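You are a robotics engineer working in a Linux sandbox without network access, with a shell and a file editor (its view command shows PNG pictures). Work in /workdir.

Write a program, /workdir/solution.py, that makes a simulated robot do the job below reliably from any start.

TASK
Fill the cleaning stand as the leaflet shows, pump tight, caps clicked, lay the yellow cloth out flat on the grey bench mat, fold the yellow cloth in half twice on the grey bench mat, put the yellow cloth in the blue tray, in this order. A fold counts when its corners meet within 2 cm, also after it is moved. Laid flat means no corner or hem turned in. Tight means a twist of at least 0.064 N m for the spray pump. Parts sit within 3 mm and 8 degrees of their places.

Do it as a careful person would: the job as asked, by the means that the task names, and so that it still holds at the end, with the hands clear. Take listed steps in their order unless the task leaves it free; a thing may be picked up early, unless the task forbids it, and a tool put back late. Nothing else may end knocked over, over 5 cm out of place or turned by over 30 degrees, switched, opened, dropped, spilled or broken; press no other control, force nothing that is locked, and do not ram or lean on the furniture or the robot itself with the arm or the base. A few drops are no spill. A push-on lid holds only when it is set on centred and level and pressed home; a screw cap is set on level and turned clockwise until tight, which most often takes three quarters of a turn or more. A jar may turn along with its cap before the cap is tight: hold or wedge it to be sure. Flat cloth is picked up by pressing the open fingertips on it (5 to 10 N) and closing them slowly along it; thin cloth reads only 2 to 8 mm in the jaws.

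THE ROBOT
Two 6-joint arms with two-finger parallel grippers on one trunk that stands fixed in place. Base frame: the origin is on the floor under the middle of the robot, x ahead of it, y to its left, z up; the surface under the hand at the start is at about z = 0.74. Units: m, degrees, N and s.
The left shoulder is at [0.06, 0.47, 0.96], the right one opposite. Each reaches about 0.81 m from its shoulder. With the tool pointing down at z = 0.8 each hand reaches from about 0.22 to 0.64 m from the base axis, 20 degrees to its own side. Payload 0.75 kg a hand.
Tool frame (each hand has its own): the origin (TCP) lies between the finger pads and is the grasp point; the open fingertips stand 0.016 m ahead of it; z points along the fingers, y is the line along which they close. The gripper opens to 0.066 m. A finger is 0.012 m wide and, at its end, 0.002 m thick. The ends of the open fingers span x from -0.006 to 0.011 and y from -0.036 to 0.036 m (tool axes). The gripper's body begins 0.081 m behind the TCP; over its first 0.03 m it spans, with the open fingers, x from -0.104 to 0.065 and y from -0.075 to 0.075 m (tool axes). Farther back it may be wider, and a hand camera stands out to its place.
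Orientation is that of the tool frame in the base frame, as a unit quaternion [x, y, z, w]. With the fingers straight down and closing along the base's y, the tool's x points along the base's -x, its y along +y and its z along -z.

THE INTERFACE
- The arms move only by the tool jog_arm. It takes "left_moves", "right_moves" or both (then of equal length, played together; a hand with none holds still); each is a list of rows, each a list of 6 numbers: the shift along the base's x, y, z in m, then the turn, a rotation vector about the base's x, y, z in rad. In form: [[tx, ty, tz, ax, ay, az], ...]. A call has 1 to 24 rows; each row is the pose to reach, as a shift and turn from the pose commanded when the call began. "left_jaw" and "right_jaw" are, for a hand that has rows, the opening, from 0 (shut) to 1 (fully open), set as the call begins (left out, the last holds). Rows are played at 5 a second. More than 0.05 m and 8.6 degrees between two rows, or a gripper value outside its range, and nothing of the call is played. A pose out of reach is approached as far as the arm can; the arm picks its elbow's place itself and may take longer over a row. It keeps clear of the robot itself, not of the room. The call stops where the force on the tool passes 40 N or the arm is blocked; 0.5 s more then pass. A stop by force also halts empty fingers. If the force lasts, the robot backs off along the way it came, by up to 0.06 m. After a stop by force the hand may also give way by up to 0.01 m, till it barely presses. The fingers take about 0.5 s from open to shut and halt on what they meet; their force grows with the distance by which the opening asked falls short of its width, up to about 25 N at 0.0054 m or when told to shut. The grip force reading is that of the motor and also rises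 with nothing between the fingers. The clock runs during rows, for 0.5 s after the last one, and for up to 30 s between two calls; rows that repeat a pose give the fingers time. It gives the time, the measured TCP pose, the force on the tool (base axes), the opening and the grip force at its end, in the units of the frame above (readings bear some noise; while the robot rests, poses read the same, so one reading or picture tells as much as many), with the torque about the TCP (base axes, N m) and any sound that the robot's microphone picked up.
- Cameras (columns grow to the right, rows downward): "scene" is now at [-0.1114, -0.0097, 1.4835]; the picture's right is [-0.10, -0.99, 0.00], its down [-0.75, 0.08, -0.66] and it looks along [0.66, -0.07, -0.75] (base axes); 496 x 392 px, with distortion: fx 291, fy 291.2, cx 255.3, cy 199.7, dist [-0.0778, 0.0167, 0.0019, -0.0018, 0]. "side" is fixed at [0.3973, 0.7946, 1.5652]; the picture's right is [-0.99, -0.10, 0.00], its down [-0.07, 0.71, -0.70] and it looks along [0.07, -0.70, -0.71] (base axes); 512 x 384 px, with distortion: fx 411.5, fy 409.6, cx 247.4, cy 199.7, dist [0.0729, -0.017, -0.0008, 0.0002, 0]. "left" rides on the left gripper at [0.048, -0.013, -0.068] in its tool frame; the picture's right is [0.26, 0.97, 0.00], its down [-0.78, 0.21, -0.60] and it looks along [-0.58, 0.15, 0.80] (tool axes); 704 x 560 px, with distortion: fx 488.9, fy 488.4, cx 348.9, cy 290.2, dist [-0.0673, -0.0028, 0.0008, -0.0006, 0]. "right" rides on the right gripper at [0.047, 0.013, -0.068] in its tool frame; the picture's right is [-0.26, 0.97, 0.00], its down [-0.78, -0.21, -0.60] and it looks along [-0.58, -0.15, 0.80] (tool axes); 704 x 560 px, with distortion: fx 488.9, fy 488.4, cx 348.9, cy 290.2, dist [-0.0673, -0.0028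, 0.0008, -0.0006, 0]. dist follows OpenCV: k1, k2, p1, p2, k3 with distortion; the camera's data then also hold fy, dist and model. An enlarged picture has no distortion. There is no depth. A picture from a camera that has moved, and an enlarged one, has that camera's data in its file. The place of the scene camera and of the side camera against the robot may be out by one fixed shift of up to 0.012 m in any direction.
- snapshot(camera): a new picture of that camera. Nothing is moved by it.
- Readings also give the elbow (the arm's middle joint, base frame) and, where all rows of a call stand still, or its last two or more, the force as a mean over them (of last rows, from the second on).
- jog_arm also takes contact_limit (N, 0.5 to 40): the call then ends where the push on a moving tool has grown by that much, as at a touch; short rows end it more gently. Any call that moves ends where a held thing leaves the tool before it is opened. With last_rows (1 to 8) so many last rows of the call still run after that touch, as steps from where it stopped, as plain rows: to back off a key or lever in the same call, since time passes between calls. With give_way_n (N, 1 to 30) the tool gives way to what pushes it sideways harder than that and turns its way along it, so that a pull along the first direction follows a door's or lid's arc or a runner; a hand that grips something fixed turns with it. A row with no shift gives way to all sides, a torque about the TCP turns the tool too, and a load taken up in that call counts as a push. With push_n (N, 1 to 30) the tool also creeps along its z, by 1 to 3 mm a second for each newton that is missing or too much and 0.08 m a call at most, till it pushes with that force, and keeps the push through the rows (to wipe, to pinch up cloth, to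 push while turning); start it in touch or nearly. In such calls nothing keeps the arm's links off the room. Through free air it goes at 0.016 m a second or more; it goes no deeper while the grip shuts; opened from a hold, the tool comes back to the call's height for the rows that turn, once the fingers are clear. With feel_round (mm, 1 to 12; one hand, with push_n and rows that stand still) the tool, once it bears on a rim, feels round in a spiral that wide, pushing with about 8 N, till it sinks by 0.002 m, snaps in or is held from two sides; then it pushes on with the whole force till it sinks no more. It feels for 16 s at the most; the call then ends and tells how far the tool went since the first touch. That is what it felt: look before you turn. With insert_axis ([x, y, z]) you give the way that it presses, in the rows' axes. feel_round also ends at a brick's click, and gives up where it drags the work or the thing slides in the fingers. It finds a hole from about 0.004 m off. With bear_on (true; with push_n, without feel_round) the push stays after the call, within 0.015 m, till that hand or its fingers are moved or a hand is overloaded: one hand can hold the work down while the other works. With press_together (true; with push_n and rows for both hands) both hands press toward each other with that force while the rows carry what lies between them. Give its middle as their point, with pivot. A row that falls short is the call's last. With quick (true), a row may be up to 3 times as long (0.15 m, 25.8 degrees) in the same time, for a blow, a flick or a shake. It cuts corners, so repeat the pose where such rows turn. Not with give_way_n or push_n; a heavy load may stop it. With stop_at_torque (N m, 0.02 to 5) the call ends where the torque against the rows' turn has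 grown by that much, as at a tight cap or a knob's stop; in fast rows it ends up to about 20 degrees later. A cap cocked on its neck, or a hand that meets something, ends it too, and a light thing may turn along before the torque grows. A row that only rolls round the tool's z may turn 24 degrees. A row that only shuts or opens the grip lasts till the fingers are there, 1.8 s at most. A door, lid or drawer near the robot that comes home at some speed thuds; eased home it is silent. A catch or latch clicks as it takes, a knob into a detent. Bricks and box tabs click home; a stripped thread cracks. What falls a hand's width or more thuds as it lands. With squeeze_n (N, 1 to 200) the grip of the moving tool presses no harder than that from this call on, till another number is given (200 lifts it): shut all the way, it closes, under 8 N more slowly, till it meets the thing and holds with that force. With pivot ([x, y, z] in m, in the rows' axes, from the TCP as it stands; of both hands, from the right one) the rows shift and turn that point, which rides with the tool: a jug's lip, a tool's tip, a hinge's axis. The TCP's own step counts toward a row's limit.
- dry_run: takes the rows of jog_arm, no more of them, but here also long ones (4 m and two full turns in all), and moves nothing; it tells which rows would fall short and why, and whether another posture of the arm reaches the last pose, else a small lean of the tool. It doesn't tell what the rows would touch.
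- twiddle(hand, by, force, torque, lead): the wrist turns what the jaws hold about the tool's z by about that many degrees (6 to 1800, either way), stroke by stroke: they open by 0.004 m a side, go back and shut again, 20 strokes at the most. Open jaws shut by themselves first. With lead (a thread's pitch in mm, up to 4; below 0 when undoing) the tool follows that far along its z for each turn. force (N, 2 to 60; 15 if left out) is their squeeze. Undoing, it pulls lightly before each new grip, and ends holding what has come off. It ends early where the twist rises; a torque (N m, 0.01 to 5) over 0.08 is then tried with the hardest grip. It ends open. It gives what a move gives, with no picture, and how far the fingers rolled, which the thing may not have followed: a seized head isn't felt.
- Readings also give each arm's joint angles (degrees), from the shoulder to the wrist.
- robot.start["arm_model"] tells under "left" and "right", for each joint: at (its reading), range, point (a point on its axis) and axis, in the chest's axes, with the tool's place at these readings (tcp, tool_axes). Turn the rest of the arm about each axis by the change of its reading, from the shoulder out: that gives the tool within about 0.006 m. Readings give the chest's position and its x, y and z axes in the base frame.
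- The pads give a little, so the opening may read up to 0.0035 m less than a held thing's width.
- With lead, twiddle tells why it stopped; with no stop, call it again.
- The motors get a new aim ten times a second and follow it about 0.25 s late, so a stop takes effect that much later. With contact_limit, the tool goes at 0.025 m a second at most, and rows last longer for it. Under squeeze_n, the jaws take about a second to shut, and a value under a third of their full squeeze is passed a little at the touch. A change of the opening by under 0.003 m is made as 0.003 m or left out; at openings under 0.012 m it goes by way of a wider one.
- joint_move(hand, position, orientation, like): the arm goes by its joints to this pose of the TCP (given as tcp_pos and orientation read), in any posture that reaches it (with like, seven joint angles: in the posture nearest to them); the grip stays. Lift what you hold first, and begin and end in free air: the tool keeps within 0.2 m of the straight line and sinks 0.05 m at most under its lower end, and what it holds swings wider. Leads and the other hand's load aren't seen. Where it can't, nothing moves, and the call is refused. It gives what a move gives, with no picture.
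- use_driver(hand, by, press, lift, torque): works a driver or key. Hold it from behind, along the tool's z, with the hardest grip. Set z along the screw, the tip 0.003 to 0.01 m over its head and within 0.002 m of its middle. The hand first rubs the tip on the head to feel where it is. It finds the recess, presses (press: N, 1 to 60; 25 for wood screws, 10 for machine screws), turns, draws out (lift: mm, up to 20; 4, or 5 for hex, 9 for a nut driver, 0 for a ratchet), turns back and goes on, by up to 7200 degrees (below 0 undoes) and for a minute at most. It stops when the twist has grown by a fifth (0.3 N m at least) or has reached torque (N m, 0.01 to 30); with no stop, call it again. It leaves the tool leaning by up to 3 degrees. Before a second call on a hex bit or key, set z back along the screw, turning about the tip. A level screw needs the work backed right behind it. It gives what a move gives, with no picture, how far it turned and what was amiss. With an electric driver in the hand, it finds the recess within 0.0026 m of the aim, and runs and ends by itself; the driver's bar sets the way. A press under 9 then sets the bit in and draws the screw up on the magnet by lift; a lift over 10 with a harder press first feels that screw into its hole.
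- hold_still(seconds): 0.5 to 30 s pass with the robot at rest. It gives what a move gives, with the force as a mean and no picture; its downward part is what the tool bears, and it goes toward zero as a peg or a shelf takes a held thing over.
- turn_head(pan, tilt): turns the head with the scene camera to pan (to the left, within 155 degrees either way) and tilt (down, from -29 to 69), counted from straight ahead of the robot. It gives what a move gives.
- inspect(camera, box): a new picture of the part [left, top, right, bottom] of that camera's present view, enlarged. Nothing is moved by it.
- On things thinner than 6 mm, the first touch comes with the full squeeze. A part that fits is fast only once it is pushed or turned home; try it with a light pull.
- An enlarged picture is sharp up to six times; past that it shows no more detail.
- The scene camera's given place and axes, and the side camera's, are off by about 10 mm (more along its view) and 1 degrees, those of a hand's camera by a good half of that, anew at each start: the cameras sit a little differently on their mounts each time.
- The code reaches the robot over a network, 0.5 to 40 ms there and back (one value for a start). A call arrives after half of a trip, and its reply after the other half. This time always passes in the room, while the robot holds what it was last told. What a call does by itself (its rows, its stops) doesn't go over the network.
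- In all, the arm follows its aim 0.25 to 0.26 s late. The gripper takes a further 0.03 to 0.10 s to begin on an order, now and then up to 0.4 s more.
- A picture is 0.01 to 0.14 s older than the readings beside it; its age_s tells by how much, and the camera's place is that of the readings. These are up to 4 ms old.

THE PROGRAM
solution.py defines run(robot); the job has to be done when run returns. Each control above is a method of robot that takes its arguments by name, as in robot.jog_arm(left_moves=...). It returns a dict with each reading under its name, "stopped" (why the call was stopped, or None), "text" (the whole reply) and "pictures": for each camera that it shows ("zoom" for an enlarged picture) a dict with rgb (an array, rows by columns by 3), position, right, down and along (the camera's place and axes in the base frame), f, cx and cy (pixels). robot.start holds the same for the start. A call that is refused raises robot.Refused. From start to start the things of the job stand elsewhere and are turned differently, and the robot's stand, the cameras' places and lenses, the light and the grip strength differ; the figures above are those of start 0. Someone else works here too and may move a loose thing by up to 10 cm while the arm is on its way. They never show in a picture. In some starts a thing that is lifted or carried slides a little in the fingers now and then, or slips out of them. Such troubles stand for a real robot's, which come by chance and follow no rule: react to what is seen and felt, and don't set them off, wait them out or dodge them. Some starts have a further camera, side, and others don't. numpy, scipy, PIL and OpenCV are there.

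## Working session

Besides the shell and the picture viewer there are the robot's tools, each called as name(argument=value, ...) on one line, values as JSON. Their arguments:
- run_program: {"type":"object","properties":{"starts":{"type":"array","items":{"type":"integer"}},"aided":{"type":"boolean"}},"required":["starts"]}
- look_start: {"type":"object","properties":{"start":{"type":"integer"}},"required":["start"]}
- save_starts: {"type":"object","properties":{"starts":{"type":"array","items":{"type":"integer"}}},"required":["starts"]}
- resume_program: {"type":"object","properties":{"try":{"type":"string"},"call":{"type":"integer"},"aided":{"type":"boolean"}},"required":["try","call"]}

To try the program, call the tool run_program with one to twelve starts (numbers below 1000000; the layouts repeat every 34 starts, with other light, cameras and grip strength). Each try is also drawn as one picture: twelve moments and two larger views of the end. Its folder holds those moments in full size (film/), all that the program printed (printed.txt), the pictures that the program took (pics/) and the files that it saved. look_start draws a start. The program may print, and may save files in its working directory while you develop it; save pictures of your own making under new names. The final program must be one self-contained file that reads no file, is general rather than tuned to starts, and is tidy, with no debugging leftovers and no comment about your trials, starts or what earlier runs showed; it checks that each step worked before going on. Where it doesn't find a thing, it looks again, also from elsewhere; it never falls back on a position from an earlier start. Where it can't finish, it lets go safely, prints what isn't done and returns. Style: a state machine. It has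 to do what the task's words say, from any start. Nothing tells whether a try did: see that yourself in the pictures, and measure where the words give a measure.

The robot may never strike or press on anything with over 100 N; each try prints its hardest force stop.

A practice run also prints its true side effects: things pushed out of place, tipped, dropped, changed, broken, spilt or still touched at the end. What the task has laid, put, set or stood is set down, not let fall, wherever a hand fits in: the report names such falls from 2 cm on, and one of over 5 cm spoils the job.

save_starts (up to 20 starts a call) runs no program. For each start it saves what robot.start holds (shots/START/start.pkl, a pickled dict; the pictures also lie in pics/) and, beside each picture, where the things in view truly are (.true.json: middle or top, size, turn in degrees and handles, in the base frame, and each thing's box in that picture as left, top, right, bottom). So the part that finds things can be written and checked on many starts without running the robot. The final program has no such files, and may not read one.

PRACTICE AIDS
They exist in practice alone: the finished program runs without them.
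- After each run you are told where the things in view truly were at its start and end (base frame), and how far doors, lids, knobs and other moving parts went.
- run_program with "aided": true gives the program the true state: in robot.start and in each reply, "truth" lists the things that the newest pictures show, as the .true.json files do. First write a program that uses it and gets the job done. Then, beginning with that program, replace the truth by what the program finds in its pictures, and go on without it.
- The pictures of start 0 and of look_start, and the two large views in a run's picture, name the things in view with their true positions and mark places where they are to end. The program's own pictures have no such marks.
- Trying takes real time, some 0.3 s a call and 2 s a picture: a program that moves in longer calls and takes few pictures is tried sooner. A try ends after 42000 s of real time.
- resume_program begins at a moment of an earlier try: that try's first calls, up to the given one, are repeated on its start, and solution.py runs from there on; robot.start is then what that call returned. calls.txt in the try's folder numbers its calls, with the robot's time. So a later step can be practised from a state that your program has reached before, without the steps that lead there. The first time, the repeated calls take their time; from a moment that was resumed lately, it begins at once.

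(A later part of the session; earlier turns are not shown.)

```bash
cd /workdir; cat parts/p30_calib.py parts/p31_fingers.py parts/p40_arm.py
```

```text
# ---------------------------------------------------------------- calibration

class Calibration:
    """The joints' zero errors and the errors of the cameras' mounts.

    They are found by bundle adjustment from features that the pictures share, together with
    the outline of each hand's own fingers.
    """

    ARM_SPREAD = np.r_[np.array([2, 0.7, 0.7, 4, 3, 3]) * DEG, [5 * MM] * 3, [0.7 * DEG] * 3]
    SPREAD = np.r_[ARM_SPREAD, ARM_SPREAD, [15 * MM] * 3, [1.2 * DEG] * 3]
    SHOT_SPREAD = np.repeat([0.25 * MM, 0.05 * DEG], 3)
    START = {"left": 0, "right": 12, "scene": 24}

    def __init__(self):
        self.values = np.zeros(30)
        self.landmarks = np.zeros((0, 3))

    def offsets(self, hand):
        return self.values[self.START[hand]:][:6]

    def mount(self, hand, values=None):
        values = self.values if values is None else values
        return CAMERA_MOUNT[hand].nudged(values[self.START[hand] + 6:][:6])

    def camera_pose(self, camera, basis, values=None):
        """The true pose of a camera; basis is the arm's joint reading or the scene camera's given pose."""
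        values = self.values if values is None else values
        own = values[self.START[camera]:][:6]
        if camera == "scene":
            return basis.nudged(own)
        return forward(camera, basis + own) * self.mount(camera, values)

    def solve(self, shots):
        """Fit everything to these views; returns how many features bear each of them out."""
        fingers = {hand: FingerOutline([view for view in shots if view.camera == hand]) for hand in HANDS}
        for hand in HANDS:
            self.fit_mount(hand, fingers[hand])
        for view in shots:
            view.pose = self.camera_pose(view.camera, view.basis)
            if view.camera in HANDS:
                view.hidden = fingers[view.camera].hidden
        shot_of, point_of, seen, points = feature_tracks(shots)
        if len(points) < 40:
            return np.zeros(len(shots), int)
        slack = np.zeros((len(shots), 6))
        sharpness = np.array([min(view.focal[0], 700.0) for view in shots])[shot_of, None] / 0.4
        for tolerance in np.r_[np.geomspace(40, 1.2, 14), [1.2] * 4]:
            poses, slopes = self.linearise(shots, slack)
            axes = np.array([pose.R for pose in poses])[shot_of]
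            local = np.einsum("nji,nj->ni", axes, points[point_of] - np.array([p.p for p in poses])[shot_of])
            local[:, 2] = np.maximum(local[:, 2], 0.05)
            miss = (local[:, :2] / local[:, 2:] - seen) * sharpness
            weight = 1 / np.sqrt(1 + (miss ** 2).sum(1, keepdims=True) / tolerance ** 2)
            lens = np.zeros((len(local), 2, 3))
            lens[:, 0, 0] = lens[:, 1, 1] = 1 / local[:, 2]
            lens[:, :, 2] = -local[:, :2] / local[:, 2:] ** 2
            lens *= (sharpness * weight)[:, :, None]
            by_pose = np.concatenate([-lens, np.cross(lens, local[:, None, :])], 2)
            step, point_step = self.schur_step(by_pose @ slopes[shot_of], lens @ axes.transpose(0, 2, 1),
                                               miss * weight, point_of, slack, fingers)
            self.values += step[:30]
            slack += step[30:].reshape(-1, 6)
            points += point_step
        good = length(miss) < 2.5
        self.landmarks = points[np.bincount(point_of, good) >= 3]
        for view, own in zip(shots, slack):
            view.pose = self.camera_pose(view.camera, view.basis).nudged(own)
        return np.bincount(shot_of[good], minlength=len(shots))

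    def linearise(self, shots, slack):
        """Each shot's pose and its slopes, in its own axes, against all unknowns."""
        poses, slopes = [], np.zeros((len(shots), 6, 30 + slack.size))
        for k, view in enumerate(shots):
            camera, basis = view.camera, view.basis
            pose = self.camera_pose(camera, basis)
            for i in self.START[camera] + np.arange(6 if camera == "scene" else 12):
                moved = pose.inverse() * self.camera_pose(camera, basis, self.values + 1e-4 * np.eye(30)[i])
                slopes[k, :, i] = np.r_[moved.p, rotvec_of(moved.R)] / 1e-4
            slopes[k, :, 30 + 6 * k:36 + 6 * k] = np.eye(6)
            poses.append(pose.nudged(slack[k]))
        return poses, slopes

    def schur_step(self, by_unknown, by_point, miss, point_of, slack, fingers):
        count, size = point_of.max() + 1, by_unknown.shape[2]
        point_point, point_unknown, point_miss = np.zeros((count, 3, 3)), np.zeros((count, 3, size)), np.zeros((count, 3))
        np.add.at(point_point, point_of, by_point.transpose(0, 2, 1) @ by_point)
        np.add.at(point_unknown, point_of, by_point.transpose(0, 2, 1) @ by_unknown)
        np.add.at(point_miss, point_of, np.einsum("nij,ni->nj", by_point, miss))
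        point_inverse = np.linalg.inv(point_point + 100 * np.eye(3))
        reduced = point_inverse @ point_unknown
        flat = by_unknown.reshape(-1, size)
        prior = np.r_[self.SPREAD, np.tile(self.SHOT_SPREAD, len(slack))] ** -2.0
        normal = flat.T @ flat - point_unknown.reshape(-1, size).T @ reduced.reshape(-1, size) + np.diag(prior)
        slope = flat.T @ miss.ravel() - reduced.reshape(-1, size).T @ point_miss.ravel()
        slope += prior * np.r_[self.values, slack.ravel()]
        for hand in HANDS:
            own = self.START[hand] + 6 + np.arange(6)
            here = fingers[hand].misses(self.mount(hand))
            rows = np.array([fingers[hand].misses(self.mount(hand, self.values + 1e-5 * np.eye(30)[i])) - here
                             for i in own]).T / 1e-5
            normal[np.ix_(own, own)] += rows.T @ rows
            slope[own] += rows.T @ here
        step = -np.linalg.solve(normal, slope)
        return step, -np.einsum("nij,nj->ni", point_inverse, point_miss) - reduced @ step

    def fit_mount(self, hand, fingers):
        own = self.START[hand] + 6 + np.arange(6)
        fit = least_squares(lambda x: np.r_[fingers.misses(CAMERA_MOUNT[hand].nudged(x)), x / self.SPREAD[own]],
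                            np.zeros(6), x_scale=self.SPREAD[own])
        self.values[own] = fit.x


def feature_tracks(views):
    """Features seen in several views: the view, the point and the ray of each sighting, and the points."""
    sift, matcher = cv2.SIFT_create(900, contrastThreshold=0.02), cv2.BFMatcher()
    found = []
    for view in views:
        free = (~view.hidden).astype(np.uint8)
        keys, descriptors = sift.detectAndCompute(view.rgb, cv2.erode(free, np.ones((13, 13), np.uint8)))
        found.append((view.undistort(np.array([k.pt for k in keys]).reshape(-1, 2) - 0.25), descriptors))
    parent = {}

    def root(node):
        while parent.setdefault(node, node) != node:
            node = parent[node]
        return node

    for i, j in itertools.combinations(range(len(views)), 2):
        if min(len(found[i][0]), len(found[j][0])) < 20 or length(views[i].pose.p - views[j].pose.p) < 0.02:
            continue
        pairs = np.array([(a.queryIdx, a.trainIdx) for a, b in matcher.knnMatch(found[i][1], found[j][1], k=2)
                          if a.distance < 0.7 * b.distance])
        if len(pairs) < 14:
            continue
        _, agree = cv2.findEssentialMat(found[i][0][pairs[:, 0]], found[j][0][pairs[:, 1]], np.eye(3),
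                                        cv2.RANSAC, 0.999, 0.0016)
        if agree is not None and agree.sum() >= 12:
            for a, b in pairs[agree[:, 0] > 0]:
                parent[root((i, a))] = root((j, b))
    tracks = {}
    for node in parent:
        tracks.setdefault(root(node), []).append(node)
    sightings, points = [], []
    for track in tracks.values():
        if len(track) < 3 or len({i for i, _ in track}) < len(track):
            continue
        rays = unit([views[i].pose.R @ np.r_[found[i][0][k], 1] for i, k in track])
        origins = np.array([views[i].pose.p for i, _ in track])
        point, firmness = nearest_to_rays(origins, rays)
        off = length(unit(point - origins) - rays).max()
        if firmness > 0.002 and off < 0.12 and TABLE - 0.08 < point[2] < TABLE + 0.4:
            sightings += [(i, len(points), *found[i][0][k]) for i, k in track]
            points.append(point)
    table = np.array(sightings).reshape(-1, 4)
    return table[:, 0].astype(int), table[:, 1].astype(int), table[:, 2:], np.array(points)


def nearest_to_rays(origins, rays):
    """The point nearest to all rays, and how firmly their spread of directions fixes it."""
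    off_ray = np.eye(3) - rays[:, :, None] * rays[:, None, :]
    total = off_ray.sum(0)
    point = np.linalg.solve(total + 1e-9 * np.eye(3), np.einsum("nij,nj->i", off_ray, origins))
    return point, np.linalg.eigvalsh(total)[0] / len(rays)


FINGER_EDGES = np.array([[[7.89, 37.42, 15], [13.02, 48.09, -10]],
                         [[9, 33.18, 16.35], [-1.5, 33.04, 16.12]],
                         [[-2.35, 33.33, 15], [-11.32, 35.82, -10]]]) * MM


class FingerOutline:
    """The straight edges of a hand's open fingers, from the part of its pictures that stays dark."""

    def __init__(self, views):
        view = views[0]
        bright = cv2.GaussianBlur(np.max([v.rgb.mean(2) for v in views], 0).astype(np.float32), (0, 0), 0.8)
        dark = bright < 0.55 * np.median(bright[:view.size[1] // 5])
        count, labels, stats, _ = cv2.connectedComponentsWithStats(dark.astype(np.uint8))
        largest = 1 + np.argsort(-stats[1:, cv2.CC_STAT_AREA])[:2]
        self.hidden = np.isin(labels, largest)
        self.rays = []
        for label in sorted(largest, key=lambda k: stats[k, cv2.CC_STAT_LEFT]):
            outline = max(cv2.findContours((labels == label).astype(np.uint8), cv2.RETR_EXTERNAL,
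                                           cv2.CHAIN_APPROX_NONE)[0], key=len)[:, 0]
            self.rays.append(self.edges_of(view, bright, outline))

    @staticmethod
    def edges_of(view, bright, outline):
        """Two rays on each of the outer edge, the tip's edge and the inner edge of one finger."""
        top = outline[outline[:, 1].argmin()]
        near = np.roll(outline, len(outline) // 2 - outline[:, 1].argmin(), 0)
        near = near[(length(near - top) < 170) & (near[:, 0] > 3) & (near[:, 0] < view.size[0] - 4)]
        near = near[np.abs(np.arange(len(near)) - length(near - top).argmin()) < 170].astype(float)
        inward = 1 if top[0] < view.size[0] / 2 else -1
        if (near[-1, 0] - near[0, 0]) * inward < 0:
            near = near[::-1]
        first = length(near - top).argmin()
        chord = unit(near[-1] - near[first])
        second = first + np.abs((near[first:] - near[first]) @ [chord[1], -chord[0]]).argmax()
        rays = []
        for part in (near[:first - 7], near[first + 6:second - 4], near[second + 6:]):
            if len(part) < 12:
                return None
            along = unit(part[-1] - part[0])
            normal = np.array([along[1], -along[0]])
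            steps = np.arange(-5, 5.1, 0.5)
            profile = sample(bright, part[:, None] + steps[:, None] * normal)
            share = (profile - profile[:, :1]) / (profile[:, -1:] - profile[:, :1] + 1e-3)
            edge = view.undistort(part + normal * (5.25 - 0.5 * np.clip(share, 0, 1).sum(1))[:, None])
            vx, vy, x, y = cv2.fitLine((edge * 500).astype(np.float32), cv2.DIST_HUBER, 0.3, 0.01, 0.001)[:, 0]
            direction, middle = np.array([vx, vy]), np.array([x, y]) / 500
            rays.append([np.r_[middle + direction * (direction @ (end - middle)), 1] for end in edge[[0, -1]]])
        return np.array(rays)

    def misses(self, mount):
        """How far, in standard errors, the seen edges lie off the fingers' true edges."""
        misses = []
        for rays in self.rays:
            if rays is None:
                continue
            side = np.sign((mount.R @ rays[1, 0])[1] * 0.1 + mount.p[1])
            edges = mount.local(FINGER_EDGES * [1, side, 1])
            planes = unit(np.cross(edges[:, 0], edges[:, 1]))
            misses += list(np.einsum("eij,ej->ei", rays, planes).ravel() / 0.001)
        return np.array(misses)


# ---------------------------------------------------------------- moving the arms

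ROW_SHIFT, ROW_TURN, MOST_ROWS = 0.048, 8.3 * DEG, 24
COMPLIANCE = np.array([0.25, 0.14, 0.13, 0.8, 0.8, 5.0]) * DEG  # of each joint, per N m


def straight(hand, start, end, step):
    """Poses on the straight way, turning the way round that the wrist can go."""
    move = start.offset_to(end)
    if length(move[3:]) > 1.5:
        halfway = forward(hand, (inverse(hand, start) + inverse(hand, end)) / 2).R
        move[3:] = min(move[3:], move[3:] - 2 * np.pi * unit(move[3:]),
                       key=lambda way: length(rotvec_of(turn(way / 2) @ start.R @ halfway.T)))
    return [Pose(start.p + move[:3] * s, turn(move[3:] * s) @ start.R) for s in eased(move, step)]


def by_joints(hand, start, end, step):
    """Poses on the way on which all joints turn evenly."""
    first, last = inverse(hand, start), inverse(hand, end)
    move = np.r_[start.offset_to(end)[:3], (last - first)[3:] * 1.2]
    return [forward(hand, first + (last - first) * s) for s in eased(move, step)]


def eased(move, step):
    """The shares of a move that its rows reach; a fast move ends on a short row."""
    rows = max(length(move[:3]) / step, length(move[3:]) / (7.5 * DEG))
    count = max(1, int(np.ceil(rows)))
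    shares = np.arange(1, count + 1) / count
    return np.r_[shares[:-1], 1 - 0.2 / count, 1] if rows > 0.5 and step > 0.015 else shares


class Arm:
    """One arm: where it truly is, and how far its soft, rubbing joints have to be led."""

    def __init__(self, hand, calibration, reply):
        self.hand = hand
        self.calibration = calibration
        self.read(reply)
        self.aim = self.q.copy()
        self.lean = np.zeros(6)
        self.anchored = False

    def read(self, reply):
        self.q = read_joints(self.hand, reply)
        self.width = reply[self.hand + "_grip_width"]
        self.force = np.array(reply[self.hand + "_contact_force"])

    @property
    def pose(self):
        return forward(self.hand, self.q + self.calibration.offsets(self.hand))

    def give(self, q):
        """How far each joint sags under its aim, and the half width of its friction band."""
        _, wrist, tool, axes = chain(self.hand, q)
        lever = (length((wrist - SHOULDER[self.hand])[:2]) + length((tool.p - SHOULDER[self.hand])[:2])) / 2
        hanging = -np.cross(axes[3:5], tool.p - wrist)[:, 2]
        sag = np.array([0, 3.0 * lever - 0.15, 0.4, 1.7 * hanging[0], 1.7 * hanging[1] - 0.05, 0])
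        band = np.array([0.2, 0.45 + 1.6 * lever, 0.5, 0.35, 0.3, 0.3])
        return sag * DEG, band * DEG

    def aims_along(self, poses):
        """Joint aims that lead the true tool through the poses."""
        aims, place = [], self.q.copy()
        for pose in poses:
            q = inverse(self.hand, pose) - self.calibration.offsets(self.hand)
            sag, band = self.give(q)
            moves = np.abs(q - place) > 0.25 * DEG
            self.lean = np.where(moves, np.sign(q - place), self.lean * [0.5, 1, 0.8, 0.5, 0.5, 0.5])
            place = np.where(moves, q, place)
            aims.append(q - sag + self.lean * band)
        return aims

    def poised(self, way):
        """The joint aims at which the arm rests where it is, just short of pushing that way."""
        sag, band = self.give(self.q)
        return self.q - sag + 0.7 * band * np.tanh(20 * way @ jacobian(self.hand, self.q)[:3])

    def pushing(self, force):
        """The change of the joints' aims that makes a blocked tool push with that force."""
        return COMPLIANCE * (force @ jacobian(self.hand, self.q)[:3])


class Cell:
    """The robot with both arms and its cameras."""

    def __init__(self, robot):
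        self.robot = robot
        self.calibration = Calibration()
        self.arms = {hand: Arm(hand, self.calibration, robot.start) for hand in HANDS}
        self.lens = dict(robot.start["pictures"])
        self.heard = ""

    def call(self, control, **arguments):
        try:
            reply = getattr(self.robot, control)(**arguments)
        except self.robot.Refused as refusal:
            raise Trouble(f"{control} was refused: {refusal}") from refusal
        for arm in self.arms.values():
            if arm.hand + "_tcp_pos" in reply:
                arm.read(reply)
        self.heard += reply["text"]
        return reply

    def anchor(self, hand, pose):
        """Go there by the joints, through free air; afterwards the commanded pose is known."""
        arm = self.arms[hand]
        aim = arm.aims_along([pose])[-1]
        commanded = forward(hand, aim)
        self.call("joint_move", hand=hand, position=commanded.p.tolist(),
                  orientation=Rotation.from_matrix(commanded.R).as_quat().tolist())
        arm.aim, arm.anchored = aim, True

    def play(self, aims, jaws=None, **options):
        """Send joint aims, a list for each hand, as rows; returns why the robot stopped, if it did."""
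        count = max(len(own) for own in aims.values())
        rows = {hand: [self.arms[hand].aim] for hand in aims}
        for k in range(count):
            ends = {hand: own[min(k, len(own) - 1)] for hand, own in aims.items()}
            steps = [forward(hand, rows[hand][-1]).offset_to(forward(hand, ends[hand])) for hand in aims]
            parts = int(max(max(length(s[:3]) / ROW_SHIFT, length(s[3:]) / ROW_TURN) for s in steps)) + 1
            for hand in aims:
                rows[hand] += list(np.linspace(rows[hand][-1], ends[hand], parts + 1)[1:])
        pending = {hand: own[1:] for hand, own in rows.items()}
        stopped = None
        while any(pending.values()) and not stopped:
            arguments = dict(options)
            for hand in aims:
                arm, batch = self.arms[hand], pending[hand][:MOST_ROWS]
                start = forward(hand, arm.aim)
                arguments[hand + "_moves"] = [start.offset_to(forward(hand, aim)).tolist() for aim in batch]
                if jaws and hand in jaws:
                    arguments[hand + "_jaw"] = float(np.clip(jaws[hand] / JAW_SPAN, 0, 1))
                arm.aim, pending[hand] = batch[-1], pending[hand][MOST_ROWS:]
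            stopped = self.call("jog_arm", **arguments)["stopped"]
        if stopped:
            for hand in aims:
                self.lose_anchor(hand)
        return stopped

    def lose_anchor(self, hand):
        """The robot has changed the arm's aim by itself, to about where the arm is."""
        arm = self.arms[hand]
        arm.aim, arm.anchored = arm.q.copy(), False

    def follow(self, paths, jaws=None, **options):
        """Lead the hands through lists of true poses."""
        stopped = self.play({hand: self.arms[hand].aims_along(path) for hand, path in paths.items()}, jaws, **options)
        if stopped:
            raise Trouble("the move was stopped: " + stopped)

    def move(self, hand, pose, step=0.04, jaw=None, **options):
        self.move_both({hand: pose}, step, None if jaw is None else {hand: jaw}, **options)

    def move_both(self, poses, step=0.04, jaws=None, **options):
        self.follow({hand: straight(hand, self.arms[hand].pose, pose, step) for hand, pose in poses.items()}, jaws, **options)

    def grip(self, jaws, rows=1, **options):
        """Stand still while the fingers go to these openings."""
        self.play({hand: [self.arms[hand].aim] * rows for hand in jaws}, jaws, **options)

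    def view(self, camera, around=None, margin=0.0):
        """A new picture, or the part of it around some points, enlarged, with a margin in metres."""
        if around is None:
            picture = self.lens[camera] = self.call("snapshot", camera=camera)["pictures"][camera]
        else:
            whole, points = self.placed(camera, self.lens[camera]), np.reshape(around, (-1, 3))
            pixels = whole.project(points)
            half = np.ptp(pixels, axis=0) / 2 + margin / whole.pixel_size(points.mean(0))
            half = whole.size * np.clip((half / whole.size).max(), 1 / 12, 0.5)
            middle = np.clip((pixels.min(0) + pixels.max(0)) / 2, half, whole.size - half)
            box = np.rint(np.r_[middle - half, middle + half]).astype(int).tolist()
            picture = self.call("inspect", camera=camera, box=box)["pictures"]["zoom"]
        view = self.placed(camera, picture)
        view.postures = {hand: (arm.q, arm.width) for hand, arm in self.arms.items()}
        self.hide_arms(view)
        return view

    def placed(self, camera, picture):
        basis = given_pose(picture) if camera == "scene" else self.arms[camera].q
        return View(picture, camera, basis, self.calibration.camera_pose(camera, basis))

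    def hide_arms(self, view):
        pieces = []
        for hand, (q, width) in view.postures.items():
            pieces += arm_pieces(hand, q + self.calibration.offsets(hand), width)[:6 if hand == view.camera else None]
        hide_pieces(view, pieces)


def looking_at(hand, place, yaw, target):
    """The tool pose at this place whose camera has the target between and above the fingers."""
    pose = Pose(place, tool_down(yaw))
    for _ in range(3):
        camera = pose * CAMERA_MOUNT[hand]
        pose.R = turn_between(camera.R @ unit([0, -0.08, 1]), unit(target - camera.p)) @ pose.R
    return pose
```

```bash
cd /workdir; cat parts/p72_mover.py parts/p75_stand.py
```

```text
class Mover:
    """Takes the hands through free air."""

    def __init__(self, bench):
        self.bench, self.cell, self.planner = bench, bench.cell, Planner(bench)

    def travel(self, goals, width=None, load=None):
        """Go to a pose for each hand, on a clear route; load is the grip on a part that comes along."""
        arms, paths = self.cell.arms, {}
        for hand, goal in goals.items():
            legs = self.planner.route(hand, arms[hand].pose, goal, max(arms[hand].width, width or 0), load)
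            paths[hand] = [pose for leg in legs for pose in leg + leg[-1:]][:-1]
        self.cell.follow(paths, None if width is None else dict.fromkeys(goals, width))
        for hand, goal in goals.items():
            if length(arms[hand].pose.p - goal.p) > 0.009:
                self.cell.anchor(hand, goal)
            if length(arms[hand].pose.p - goal.p) > 0.014:
                raise Trouble(f"the {hand} hand falls short")

    def park(self, hands=HANDS):
        away = {hand: PARKED[hand] for hand in hands if length(self.cell.arms[hand].pose.p - PARKED[hand].p) > 0.03}
        if away:
            self.travel(away)

    def withdraw(self, hand):
        """Take an empty hand up and away, from wherever it has come to a stop."""
        arm = self.cell.arms[hand]
        if length(arm.pose.p - PARKED[hand].p) > 0.03:
            high = pulled_in(hand, (arm.pose * HOVER).shifted(UP * max(0, TABLE + 0.15 - arm.pose.p[2])))
            self.cell.play({hand: arm.aims_along(straight(hand, arm.pose, arm.pose * HOVER, 0.012)
                                                 + straight(hand, arm.pose * HOVER, high, 0.025))})
            self.cell.anchor(hand, high)
            try:
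                self.park([hand])
            except Trouble:
                self.cell.anchor(hand, PARKED[hand])


# ---------------------------------------------------------------- filling the stand

CLICK_FORCES = (9, 15, 21, 27, 33, 39)
COLLAR_GRIP = 0.0645, 0.011, 0.001
THREAD_LEAD, THREAD_TRAVEL = 0.0028 / (360 * DEG), 0.0045
STROKE_STEP, TURN_BETWEEN_LOOKS = 8 * DEG, 400 * DEG
TIGHT_TWIST, BOTTLE_PLAY = 0.15, 0.006
NUDGES = np.array([[0, 0, 0], [0, 0, 0], [1, 1, 0], [-1, -1, 0], [1, -1, 0], [-1, 1, 0]]) * MM


def seat_of(name, base):
    return base.pose * Pose(np.r_[HOLES.get(name, (0, 0))[:2], MOUNTS[name][1]] * MM, np.eye(3))


def entry_of(name):
    return (MOUNTS[name][2] - MOUNTS[name][1]) * MM


def wobble(shift, rise, tilt):
    return twists(np.diag([shift, shift, rise]), np.eye(3)[:2] * tilt)


class Fitter(Mover):
    """Picks the parts up and mounts them."""

    def __init__(self, bench):
        super().__init__(bench)
        self.hand, self.load, self.origin = "left", None, None

    @property
    def arm(self):
        return self.cell.arms[self.hand]

    def use(self, hand):
        self.park(set(HANDS) - {hand})
        self.hand = hand

    def glide(self, *legs):
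        """Go straight from pose to pose; each leg is a pose and the length of the rows that lead to it."""
        starts = [self.arm.pose] + [pose for pose, _ in legs]
        self.cell.follow({self.hand: [pose for start, (end, step) in zip(starts, legs)
                                      for pose in straight(self.hand, start, end, step)]})

    def plan(self, name):
        """The next transfer of a part, and whether it leads to the part's seat."""
        start, end = self.bench.things[name].pose, seat_of(name, self.bench.things[MOUNTS[name][0]])
        end = Pose(end.p, np.eye(3))
        direct = self.planner.transfer(name, start, end, entry_of(name))
        if direct and direct.cost < 90:
            return direct, True
        relay = self.planner.relay(name, start, end, entry_of(name))
        if not direct and not relay:
            raise Trouble(f"no grip on the {name} is within reach")
        return (relay, False) if relay and (not direct or relay.cost < direct.cost) else (direct, True)

    def hover_over(self, grip, tool, gap):
        """Go near a part with open fingers, and look whether and exactly where it is; returns the tool pose to suit."""
        name = grip.name
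        thing = self.bench.things[name]
        before = thing.pose
        self.travel({self.hand: tool * HOVER}, grip.opening(gap))
        views, others = [self.cell.view(self.hand)], self.bench.others(name)
        found = Thing(thing.shape, before)
        if name in self.bench.mounted:
            edges = fit_edges(found, views, wobble(1.5 * MM, 1.5 * MM, 2 * DEG), others)
        else:
            edges = home_in(found, views, others)
        note("  hover", name, edges, before.offset_to(found.pose)[:3] * 1e3)
        if edges < (0.35 if name in self.bench.mounted else 0.52):
            self.bench.forget(name)
            raise Trouble(f"the {name} is not where it was")
        thing.pose = found.pose
        tool = (found.pose * before.inverse() * tool if is_lying(thing)
                else tool.shifted(found.point(grip.height) - before.world(UP * grip.height)))
        if self.bench.arm_room(self.hand, tool, self.arm.width, [name, MOUNTS[name][0]][:1 + (MOUNTS[name][0] in PARTS)]) < -MM:
            raise Trouble(f"the {name} needs another grip")
        return tool

    def reach_round(self, grip, tool):
        """Bring the open fingers round a part."""
        self.glide((tool.toward(tool * HOVER, 0.25), 0.025), (tool, 0.008))
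        note("  at", self.arm.pose.offset_to(tool)[:3] * 1e3)
        if length(self.arm.pose.p - tool.p) > 0.007:
            raise Trouble(f"the fingers did not get round the {grip.name}")

    def close_on(self, grip, squeeze):
        opening = self.arm.width
        self.cell.grip({self.hand: 0}, 2, squeeze_n=squeeze)
        note("  width", self.arm.width * 1e3, grip.width * 1e3)
        if not 0.65 * grip.width < self.arm.width < grip.width + 0.004:
            self.let_go(opening)
            raise Trouble(f"the fingers did not close on the {grip.name}")

    def pick(self, transfer):
        grip = transfer.grip
        self.use(transfer.hand)
        self.reach_round(grip, self.hover_over(grip, transfer.pick.tool, transfer.pick.gap))
        self.close_on(grip, grip.part.squeeze)
        part = self.bench.things.pop(grip.name)
        axis = self.arm.pose.R.T @ part.pose.R[:, 2] * [1, 0, 1]
        middle = self.arm.pose.local(part.point(grip.height)) * [1, 0, 1]
        grip.held = Pose(middle - unit(axis) * grip.height, turn_between(grip.held.R[:, 2], axis) @ grip.held.R)
        self.load, self.origin = grip, self.arm.pose
        self.glide((self.arm.pose.shifted(UP * 0.03), 0.012))
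        self.check_hold()

    def check_hold(self):
        grip = self.load
        if self.arm.width < grip.width * 0.4:
            self.load = None
            raise Trouble(f"the {grip.name} has slipped out of the fingers")

    def carry(self, goal):
        self.travel({self.hand: goal}, load=self.load)
        self.check_hold()

    def let_go(self, width):
        """Open the fingers and draw them back."""
        self.cell.grip({self.hand: width}, squeeze_n=200)
        self.load = None
        clear = self.arm.pose * HOVER
        self.glide((self.arm.pose.toward(clear, 0.3), 0.01), (clear, 0.025))
        if not self.arm.anchored:
            self.cell.anchor(self.hand, clear)

    def set_down(self, tool, place):
        """Put the load down at a place on the bench, with the tool about at that pose."""
        grip = self.load
        self.carry(tool.shifted(UP * 0.028))
        self.refit_load([self.cell.view(self.hand)])
        self.glide((self.tool_for(place).shifted(-UP * 0.002), 0.007))
        self.let_go(grip.opening(0.012))
        self.bench.things[grip.name] = Thing(grip.part.shape, place)
        if home_in(self.bench.things[grip.name], [self.cell.view(self.hand)], self.bench.others(grip.name)) < 0.45:
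            self.bench.forget(grip.name)
            raise Trouble(f"the {grip.name} did not stay where it was put")

    def put_back(self):
        """Put the load, if there is one, down where it was taken; one try, after which the fingers open."""
        grip, origin = self.load, self.origin
        if grip:
            self.origin = None
            if origin:
                self.carry(origin.shifted(UP * 0.028))
                self.glide((origin, 0.007))
            self.let_go(grip.opening(0.012))

    def tool_for(self, place):
        """The tool pose, turned as little as may be, that holds the load's axis on that of the place."""
        held, tool = self.load.held, self.arm.pose
        R = turn_between(tool.R @ held.R[:, 2], place.R[:, 2]) @ tool.R
        return Pose(place.p - R @ held.p, R)

    def refit_load(self, views):
        """Find how the part sits in the fingers now."""
        grip, held, tool, others = self.load, self.load.held, self.arm.pose, self.bench.others()
        thing, pivot = Thing(grip.part.shape, tool * held), tool.R @ held.R[:, 2] * grip.height
        x, y, z = tool.R.T
        freedom = twists([x * 1.5 * MM, y * 0.5 * MM, z * 1.5 * MM], [y * 2.5 * DEG, x * 0.7 * DEG, z * 0.7 * DEG], pivot)
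        edges = fit_edges(thing, views, freedom, others)
        if edges < 0.6:
            other = Thing(thing.shape, tool * held)
            for step in (2.0, 1.0):
                steps = np.arange(-6, 7)[:, None] * step
                take_best(other, views, grid_of(twists(steps * x * MM), twists(steps * z * MM),
                                                twists(turns=steps * y * 2 * DEG, about=pivot)), others, step * MM)
            edges, thing = max((edges, thing), (fit_edges(other, views, freedom, others) - 0.03, other), key=lambda pair: pair[0])
        note("  in hand", edges, (tool.inverse() * thing.pose).p * 1e3 - held.p * 1e3,
             angle_between(thing.pose.R[:, 2], tool.R @ held.R[:, 2]) / DEG)
        grip.held = tool.inverse() * thing.pose

    def sight_seat(self):
        """Look at the held part and its seat together; returns the seat as the hand's camera has it."""
        bench, name = self.bench, self.load.name
        base_name = MOUNTS[name][0]
        base = bench.things[base_name]
        rim = seat_of(name, base).p + UP * entry_of(name)
        views = [self.cell.view(self.hand), self.cell.view("scene", rim + UP * 0.02, 0.07)]
        others = bench.others(base_name) + [Thing(PARTS[name].shape, self.arm.pose * self.load.held)]
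        if base_name != "stand":
            note("  base", fit_edges(base, views, wobble(0.7 * MM, 0.5 * MM, 1 * DEG), others))
        near = Thing(base.shape, base.pose)
        e1 = fit_edges(near, views[:1], twists(np.diag([1.5, 1.5, 0.5]) * MM), others)
        far = Thing(base.shape, near.pose)
        e2 = fit_edges(far, views[1:], twists(views[1].pose.R.T[:2] * 2 * MM), others)
        note("  sight", e1, e2, (near.pose.p - base.pose.p) * 1e3, (far.pose.p - near.pose.p) * 1e3)
        views[1].pose = views[1].pose.shifted(near.pose.p - far.pose.p)
        self.refit_load(views)
        return seat_of(name, near)

    def insert(self):
        """Lower the load into its seat; where it lands on the rim, lift it, look and try again."""
        entry = entry_of(self.load.name)
        caught = max(entry - 0.008, 0)
        self.cell.heard = ""
        for nudge in NUDGES:
            seat = self.sight_seat()
            goal = self.tool_for(Pose(seat.p + nudge, np.eye(3)))
            self.glide((goal.shifted(UP * (entry + 0.006)), 0.008), (goal.shifted(UP * caught), 0.004))
            note("  caught", goal.shifted(UP * caught).offset_to(self.arm.pose)[:3] * 1e3)
            if self.arm.pose.p[2] < goal.p[2] + caught + 0.005:
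                self.glide((goal.shifted(-UP * 0.0015), 0.005))
                note("  in", goal.offset_to(self.arm.pose)[:3] * 1e3)
                if self.arm.pose.p[2] < goal.p[2] + 0.005:
                    return seat
            self.glide((goal.shifted(UP * (entry + 0.012)), 0.008))
            self.check_hold()
        raise Trouble(f"the {self.load.name} does not go into its place")

    def press_home(self, name):
        """Press on the cap with the shut fingertips, harder and harder, till it clicks; returns whether it did."""
        cap, R = self.bench.things[name], self.arm.pose.R
        tips = np.concatenate(finger_pieces(0)[:2]) @ R.T
        weights = np.exp((tips[:, 2].min() - tips[:, 2]) / (0.7 * MM))
        touch = Pose(cap.point(cap.shape.height) - weights @ tips / weights.sum(), R)
        self.travel({self.hand: touch.shifted(UP * 0.025)}, 0)
        self.cell.heard = ""
        self.glide((touch.shifted(UP * 0.008), 0.008), (touch.shifted(-UP * 0.001), 0.003))
        rest = self.arm.aim
        for force in CLICK_FORCES:
            if "snap" not in self.cell.heard and self.arm.anchored and self.arm.force[2] < 33:
                self.cell.play({self.hand: [rest + self.arm.pushing(-UP * force)] * 2})
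                note("  press", force, (self.arm.pose.p - touch.p) * 1e3, self.arm.force)
        self.glide((self.arm.pose.shifted(UP * 0.02), 0.008))
        self.let_go(0.04)
        return "snap" in self.cell.heard

    def sight_mounted(self, name, seat):
        """The part, as the cameras see it on or about its seat, and the share of its edges that show."""
        views = [self.cell.view(self.hand), self.cell.view("scene", seat.p + UP * 0.04, 0.07)]
        thing, others, axis = Thing(PARTS[name].shape, seat), self.bench.others(name), seat.R[:, 2]
        take_best(thing, views, twists(np.outer(np.arange(-8 if name == "spray pump" else -2, 9) * MM, axis)), others)
        edges = fit_edges(thing, views, wobble(1 * MM, 1.5 * MM, 2.5 * DEG), others)
        if edges < 0.55:
            other, leans = Thing(thing.shape, seat), np.arange(-24, 25, 4)[:, None] * DEG
            take_best(other, views, grid_of(twists(np.outer(np.arange(0, 26, 3) * MM, axis)),
                                            *(twists(turns=leans * way, about=axis * 0.012) for way in np.eye(3)[:2])),
                      others, 2 * MM)
            rival = fit_edges(other, views, wobble(2 * MM, 2 * MM, 3 * DEG), others)
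            if rival > edges + 0.08:
                return other, rival
        return thing, edges

    def check_mount(self, name, seat):
        """Look whether the part sits in its place; if it leans or stands proud there, note how."""
        thing, edges = self.sight_mounted(name, seat)
        off = thing.pose.p - seat.p
        note("  mounted", name, edges, off * 1e3, angle_between(thing.pose.R[:, 2], UP) / DEG)
        if edges < 0.4:
            self.bench.forget(name)
            raise Trouble(f"the {name} is not in its place")
        self.bench.things[name] = thing
        if length(off[:2]) > 0.004 or off[2] > 0.005 or angle_between(thing.pose.R[:, 2], UP) > 7 * DEG:
            self.bench.mounted.discard(name)
            raise Trouble(f"the {name} does not sit right")
        if name in HOLES:
            thing.pose.p[2] = seat.p[2]
        self.bench.mounted.add(name)

    def screwing_stroke(self):
        """A grip on the pump's collar from above, and the longest clockwise run of tool poses that is clear."""
        pump, best = self.bench.things["spray pump"], (0, None, None)
        for lean in (0, 6, 12, 18):
            grip = Grip("spray pump", lean * DEG, *COLLAR_GRIP)
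            tools = [Pose(pump.point(grip.height) - UP * grip.height, rot_z(-yaw)) * grip.held.inverse()
                     for yaw in np.arange(0, 2 * np.pi, STROKE_STEP)]
            clear = [all(within_reach("left", pose) and self.bench.arm_room(
                "left", pose, grip.opening(0.014), ["spray pump", "spray bottle"]) > 0.003 for pose in (tool, tool * HOVER))
                for tool in tools]
            for fits, run in itertools.groupby(zip(clear * 2, tools * 2), key=lambda pair: pair[0]):
                run = [tool for _, tool in run]
                if fits and len(run) - lean > best[0]:
                    best = len(run) - lean, grip, run
        if not best[1]:
            raise Trouble("the hand has no room to turn the pump")
        return best[1:]

    def twist(self, tools, wedge):
        """Turn the held pump through these poses, pushing it aside so that the bottle jams in its hole.

        Returns how far it turned, and whether the twist stopped the hand twice running.
        """
        arm = self.arm
        side = np.cross(unit(at_height(tools[0].p - SHOULDER[self.hand], 0)), UP)
        brace = arm.poised(side - UP) + arm.pushing(side * wedge) - inverse(self.hand, tools[0])
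        aims = [inverse(self.hand, tool.shifted(side * BOTTLE_PLAY)) + brace for tool in tools]
        row, stops = 0, 0
        while row < len(aims) - 1 and stops < 2:
            self.cell.play({self.hand: [aims[row]] * 2})
            note("  braced", row, tools[row].offset_to(arm.pose)[:3] * 1e3, arm.force, arm.width)
            stopped = self.cell.play({self.hand: aims[row + 1:]}, stop_at_torque=TIGHT_TWIST)
            before, row = row, max(row + 1, np.argmin([abs(aim[5] - arm.q[5]) for aim in aims])) if stopped else len(aims) - 1
            stops = 1 + stops * (row - before < 8) if stopped else 0
            note("  twisted", row, stops, tools[row].offset_to(arm.pose)[:3] * 1e3, arm.force, arm.width)
            probe("twist")
            if arm.width < 0.015:
                raise Trouble("the pump has slipped out of the fingers")
        self.glide((tools[row].shifted(UP * (arm.pose.p[2] - tools[row].p[2])), 0.01))
        return row, stops == 2

    def tighten(self, wedge):
        """Screw the pump on, stroke by stroke, till the twist rises; returns whether it did."""
        self.use("left")
        grip, tools = self.screwing_stroke()
        first = self.hover_over(grip, tools[0], 0.014)
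        tools = [tool.shifted(first.p - tools[0].p) for tool in tools]
        turned = 0
        while True:
            self.reach_round(grip, tools[0])
            self.close_on(grip, 20)
            row, tight = self.twist(tools, wedge)
            turned += row * STROKE_STEP
            if tight or turned > TURN_BETWEEN_LOOKS:
                self.let_go(grip.opening(0.014))
                return tight
            self.cell.grip({self.hand: grip.opening(0.014)})
            self.cell.follow({self.hand: [tool.toward(tool * HOVER, 0.2) for tool in tools[row::-1]]})
            tools = [tool.shifted(-UP * THREAD_LEAD * row * STROKE_STEP) for tool in tools]

    def screwed_down(self):
        """How far the pump has gone down the bottle's neck."""
        seat = seat_of("spray pump", self.bench.things["spray bottle"])
        self.check_mount("spray pump", seat)
        return seat.p[2] - self.bench.things["spray pump"].pose.p[2]
```

```bash
cd /workdir; cat parts/p80_outline.py; cat parts/p90_job.py
```

```text
# ---------------------------------------------------------------- seeing the cloth

CLOTH_SIDE, LAYER = 0.30, 0.003
OUTLINE_STEP = 0.002


def cloth_mask(view):
    """The pixels of the largest yellow patch."""
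    redness, blueness, bright = np.moveaxis(tones(view), -1, 0)
    yellow = (blueness < -0.4) & (redness > -0.15) & (redness < 0.1 - 0.22 * blueness) & (bright > -1.8)
    yellow = cv2.morphologyEx(yellow.astype(np.uint8), cv2.MORPH_OPEN, np.ones((3, 3)))
    count, labels, stats, _ = cv2.connectedComponentsWithStats(yellow)
    if count < 2 or stats[1:, cv2.CC_STAT_AREA].max() < 300:
        raise Trouble("the cloth is not in sight")
    return ndimage.binary_fill_holes(labels == 1 + stats[1:, cv2.CC_STAT_AREA].argmax())


class Corner:
    """A corner of the cloth's outline: where it is, the ways along its two edges, and how like a sewn corner it is."""

    def __init__(self, points, shown, index):
        self.index, self.place = index, points[index]
        near, far = (points.take(index + np.array([steps, -steps]), 0, mode="wrap") for steps in (5, 22))
        self.edges = unit(far - near)
        self.inward = unit(self.edges.sum(0))
        tip_angle, angle = angle_between(*(near - self.place)), angle_between(*(far - self.place))
        self.quality = ramp(tip_angle, 140 * DEG, 100 * DEG) * ramp(angle, 135 * DEG, 100 * DEG)
        self.quality *= shown.take(index + np.arange(-10, 11), mode="wrap").all()


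class Outline:
    """The cloth's outline, anticlockwise, as one picture shows it if the cloth lies so many layers high."""

    def __init__(self, view, layers=1):
        self.view, self.mask = view, cloth_mask(view)
        contours = cv2.findContours(self.mask.astype(np.uint8), cv2.RETR_EXTERNAL, cv2.CHAIN_APPROX_NONE)[0]
        pixels = ndimage.gaussian_filter1d(max(contours, key=len)[:, 0].astype(float), 1.2, 0, mode="wrap")
        points = view.on_level(pixels, TABLE + layers * LAYER)
        area = np.cross(points, np.roll(points, -1, 0))[:, 2].sum() / 2
        points, self.area = points[::int(np.sign(area))], abs(area)
        run = np.r_[0, np.cumsum(length(np.diff(points, axis=0)))]
        self.points = np.array([np.interp(np.arange(0, run[-1], OUTLINE_STEP), run, axis) for axis in points.T]).T
        self.shown = view.shows(view.project(self.points), 3)
        self.middle = (self.points.min(0) + self.points.max(0)) / 2
        bend = sum(self.bends(steps) for steps in (4, 8, 14)) / 3
        peaks = np.flatnonzero((bend == ndimage.maximum_filter1d(bend, 25, mode="wrap")) & (bend > 35 * DEG))
        self.corners = [Corner(self.points, self.shown, index) for index in peaks]

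    def bends(self, steps):
        """How far the outline turns left at each point, taken over so many steps either way."""
        before, after = self.points - np.roll(self.points, steps, 0), np.roll(self.points, -steps, 0) - self.points
        return np.arctan2(np.cross(before, after)[:, 2], (before * after).sum(1))

    def run_between(self, first, second):
        """The length of the outline from one corner on to the other."""
        return (second.index - first.index) % len(self.points) * OUTLINE_STEP

    def quad(self):
        """The four outermost points: near left, near right, far right, far left."""
        skew = cv2.minAreaRect(self.points[:, :2].astype(np.float32))[2]
        skew = ((skew + 45) % 90 - 45) * DEG
        return np.array([self.points[(self.points @ heading(skew + way * DEG)).argmax()] for way in (135, 225, 315, 45)])

    def height_on_ray(self, eye, point):
        """Where the ray from another eye to a point of the table first meets this picture's cloth, from below; or None."""
        ray = point + np.outer(np.arange(0, 0.07, 0.002), (eye - point) / (eye - point)[2])
        pixels = self.view.project(ray)
        meets = self.view.pick(self.mask, pixels) & self.view.shows(pixels)
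        return ray[meets.argmax()] if meets.any() else None


def corner_near(outlines, place, inward, reach):
    """Where the outlines have a corner that opens that way, within reach of the place; or None."""
    found = [corner.place for outline in outlines for corner in outline.corners
             if corner.quality > 0.15 and length(corner.place - place) < reach and corner.inward @ inward > 0.8]
    return np.mean(found, 0) if found else None


def sides_of(quad):
    """The lengths of the near, right, far and left side."""
    return length(np.roll(quad, -1, 0) - quad)


def area_of(quad):
    return length(np.cross(quad[2] - quad[0], quad[3] - quad[1])) / 2


# ---------------------------------------------------------------- the state machine

STEPS = [("mount", "spray bottle"), ("mount", "spray pump"), ("tighten", "spray pump"), ("mount", "blue cap"),
         ("click", "blue cap"), ("mount", "dust brush"), ("mount", "swab tube"), ("mount", "green cap"),
         ("click", "green cap"), ("mount", "dust blower")]
CLOTH_STEPS = ["lay the cloth out flat", "fold the cloth", "fold the cloth again", "put the cloth in the tray"]
MOST_TRIES = {"survey": 3, "mount": 7, "tighten": 6, "click": 2, "spread": 24, "fold": 10, "stow": 5, "recover": 40}


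def folds_shown(outline):
    """How many neat folds the cloth has by its outline, or None if it has no neat shape."""
    quad = outline.quad()
    sides, fill = sides_of(quad), outline.area / area_of(quad)
    note("  SHAPE", sides * 1e3, length(quad[:2] - quad[2:]) * 1e3, "fill %.3f area %.3f" % (fill, outline.area / 0.09),
         [round(c.quality, 1) for c in outline.corners])
    wide, deep = sides[::2], sides[1::2]
    if fill > 0.94 and sides.min() > 0.277 and sides.max() < 0.32:
        return 0
    if fill > 0.9 and wide.min() > 0.27 and wide.max() < 0.325 and deep.min() > 0.12 and deep.max() < 0.175:
        return 1
    if fill > 0.88 and sides.min() > 0.115 and sides.max() < 0.185:
        return 2
    return None


class Job:
    """Each state does one thing, checks it and returns the next state; any trouble leads to recover."""

    def __init__(self, robot):
        self.cell = Cell(robot)
        self.bench = Bench(self.cell)
        self.fitter, self.folder = Fitter(self.bench), Folder(self.bench)
        self.tries, self.fastened = Counter(), set()
        self.name, self.transfer, self.outline = None, None, None
        self.surveyed, self.folds_made, self.cloth_done = False, 0, 0
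        self.resume = self.survey

    def run(self):
        state = self.survey
        while state:
            try:
                note("STATE", state.__name__, self.name)
                state = state()
            except Trouble as trouble:
                note(f"Trouble in {state.__name__}: {trouble}.")
                state = self.recover if self.may_try("recover") else self.finish

    def may_try(self, action, name=None):
        self.tries[action, name] += 1
        return self.tries[action, name] <= MOST_TRIES[action]

    def is_done(self, action, name):
        return name in (self.bench.mounted if action == "mount" else self.fastened)

    def survey(self):
        if not self.may_try("survey"):
            return self.finish
        for hand in HANDS:
            self.cell.anchor(hand, PARKED[hand])
        self.bench.survey()
        probe("survey")
        self.resume = self.choose
        return self.choose

    def choose(self):
        """The first step at the stand that is still to be done and may still be tried."""
        self.fastened &= self.bench.mounted
        for action, name in STEPS:
            base = MOUNTS[name][0] if action == "mount" else name
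            if not self.is_done(action, name) and base in self.bench.mounted | {"stand"} and self.may_try(action, name):
                self.name = name
                return {"mount": self.fetch, "tighten": self.tighten, "click": self.click}[action]
        self.resume = self.judge_cloth
        return self.judge_cloth

    def fetch(self):
        """Pick the part up; if that hand cannot mount it so, put it where it can be taken better."""
        fitter, bench = self.fitter, self.bench
        if self.name not in bench.things:
            self.search()
        self.transfer, direct = fitter.plan(self.name)
        between = self.transfer.place.tool * self.transfer.grip.held
        fitter.pick(self.transfer)
        if direct:
            return self.mount
        fitter.set_down(self.transfer.place.tool, between)
        return self.choose

    def search(self):
        """Look for a missing part with the hands' cameras, over another stretch of the mat each time."""
        self.fitter.park()
        stretch = (0.2, 0.45, 0.1, 0.65)[self.tries["mount", self.name] % 4]
        self.bench.refresh(self.bench.look_round(self.bench.mat_point(0.26, stretch)))
        if self.name not in self.bench.things:
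            raise Trouble(f"the {self.name} is not in sight")

    def mount(self):
        fitter, name = self.fitter, self.name
        fitter.carry(self.transfer.place.tool.shifted(UP * (entry_of(name) + 0.025)))
        seat = fitter.insert()
        fitter.let_go(self.transfer.grip.opening(0.009))
        fitter.check_mount(name, seat)
        probe("mounted", name)
        if name.endswith("cap") and "snap" in self.cell.heard:
            self.fastened.add(name)
        return self.choose

    def tighten(self):
        stopped = self.fitter.tighten(wedge=min(3 + 2.5 * self.tries["tighten", self.name], 11))
        down = self.fitter.screwed_down()
        note("  screwed", stopped, down * 1e3)
        probe("mounted", self.name)
        if down > THREAD_TRAVEL and stopped:
            self.fastened.add(self.name)
        return self.choose

    def click(self):
        fitter, name = self.fitter, self.name
        clicked = fitter.press_home(name)
        fitter.check_mount(name, seat_of(name, self.bench.things[MOUNTS[name][0]]))
        probe("mounted", name)
        if clicked:
            self.fastened.add(name)
        return self.choose

    def judge_cloth(self):
        """Look how far the cloth has got; only folds that were made from the flat count."""
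        self.outline = self.folder.look(2 ** self.folds_made)
        probe("judge")
        folds = folds_shown(self.outline)
        if folds is None or folds > self.folds_made:
            self.cloth_done = self.folds_made = 0
            return self.spread if self.may_try("spread") else self.finish
        self.cloth_done = folds + 1
        if folds < 2:
            return self.fold if self.may_try("fold") else self.finish
        self.bench.locate("tray", [self.cell.view("scene", self.bench.things["tray"].pose.p, 0.25)]) if False else None
        if np.abs(self.bench.things["tray"].pose.local(self.outline.points)[:, :2]).max() < 0.107:
            self.cloth_done = len(CLOTH_STEPS)
            return self.finish
        return self.stow if self.may_try("stow") else self.finish

    def spread(self):
        self.folder.open_up(self.outline, boldness=min(0.15 * (self.tries["spread", None] - 1), 1.0))
        return self.judge_cloth

    def fold(self):
        self.folds_made = self.cloth_done
        (self.folder.fold_first if self.folds_made == 1 else self.folder.fold_second)(self.outline)
        return self.judge_cloth

    def stow(self):
        self.folder.stow(self.outline)
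        return self.judge_cloth

    def let_go_safely(self):
        self.folder.put_down()
        self.fitter.put_back()
        for hand in HANDS:
            self.fitter.withdraw(hand)

    def recover(self):
        """Empty the hands, take them out of the way, and look where things are now."""
        self.let_go_safely()
        if self.resume == self.choose:
            self.bench.refresh()
        return self.resume

    def finish(self):
        try:
            self.let_go_safely()
        except Trouble as trouble:
            note(f"The hands are not clear: {trouble}.")
        left = [f"{action} the {name}" for action, name in STEPS if not self.is_done(action, name)]
        left += CLOTH_STEPS[self.cloth_done:]
        note("Not done: " + ", ".join(left) + "." if left else "The job is done.")


def run(robot):
    Job(robot).run()
```

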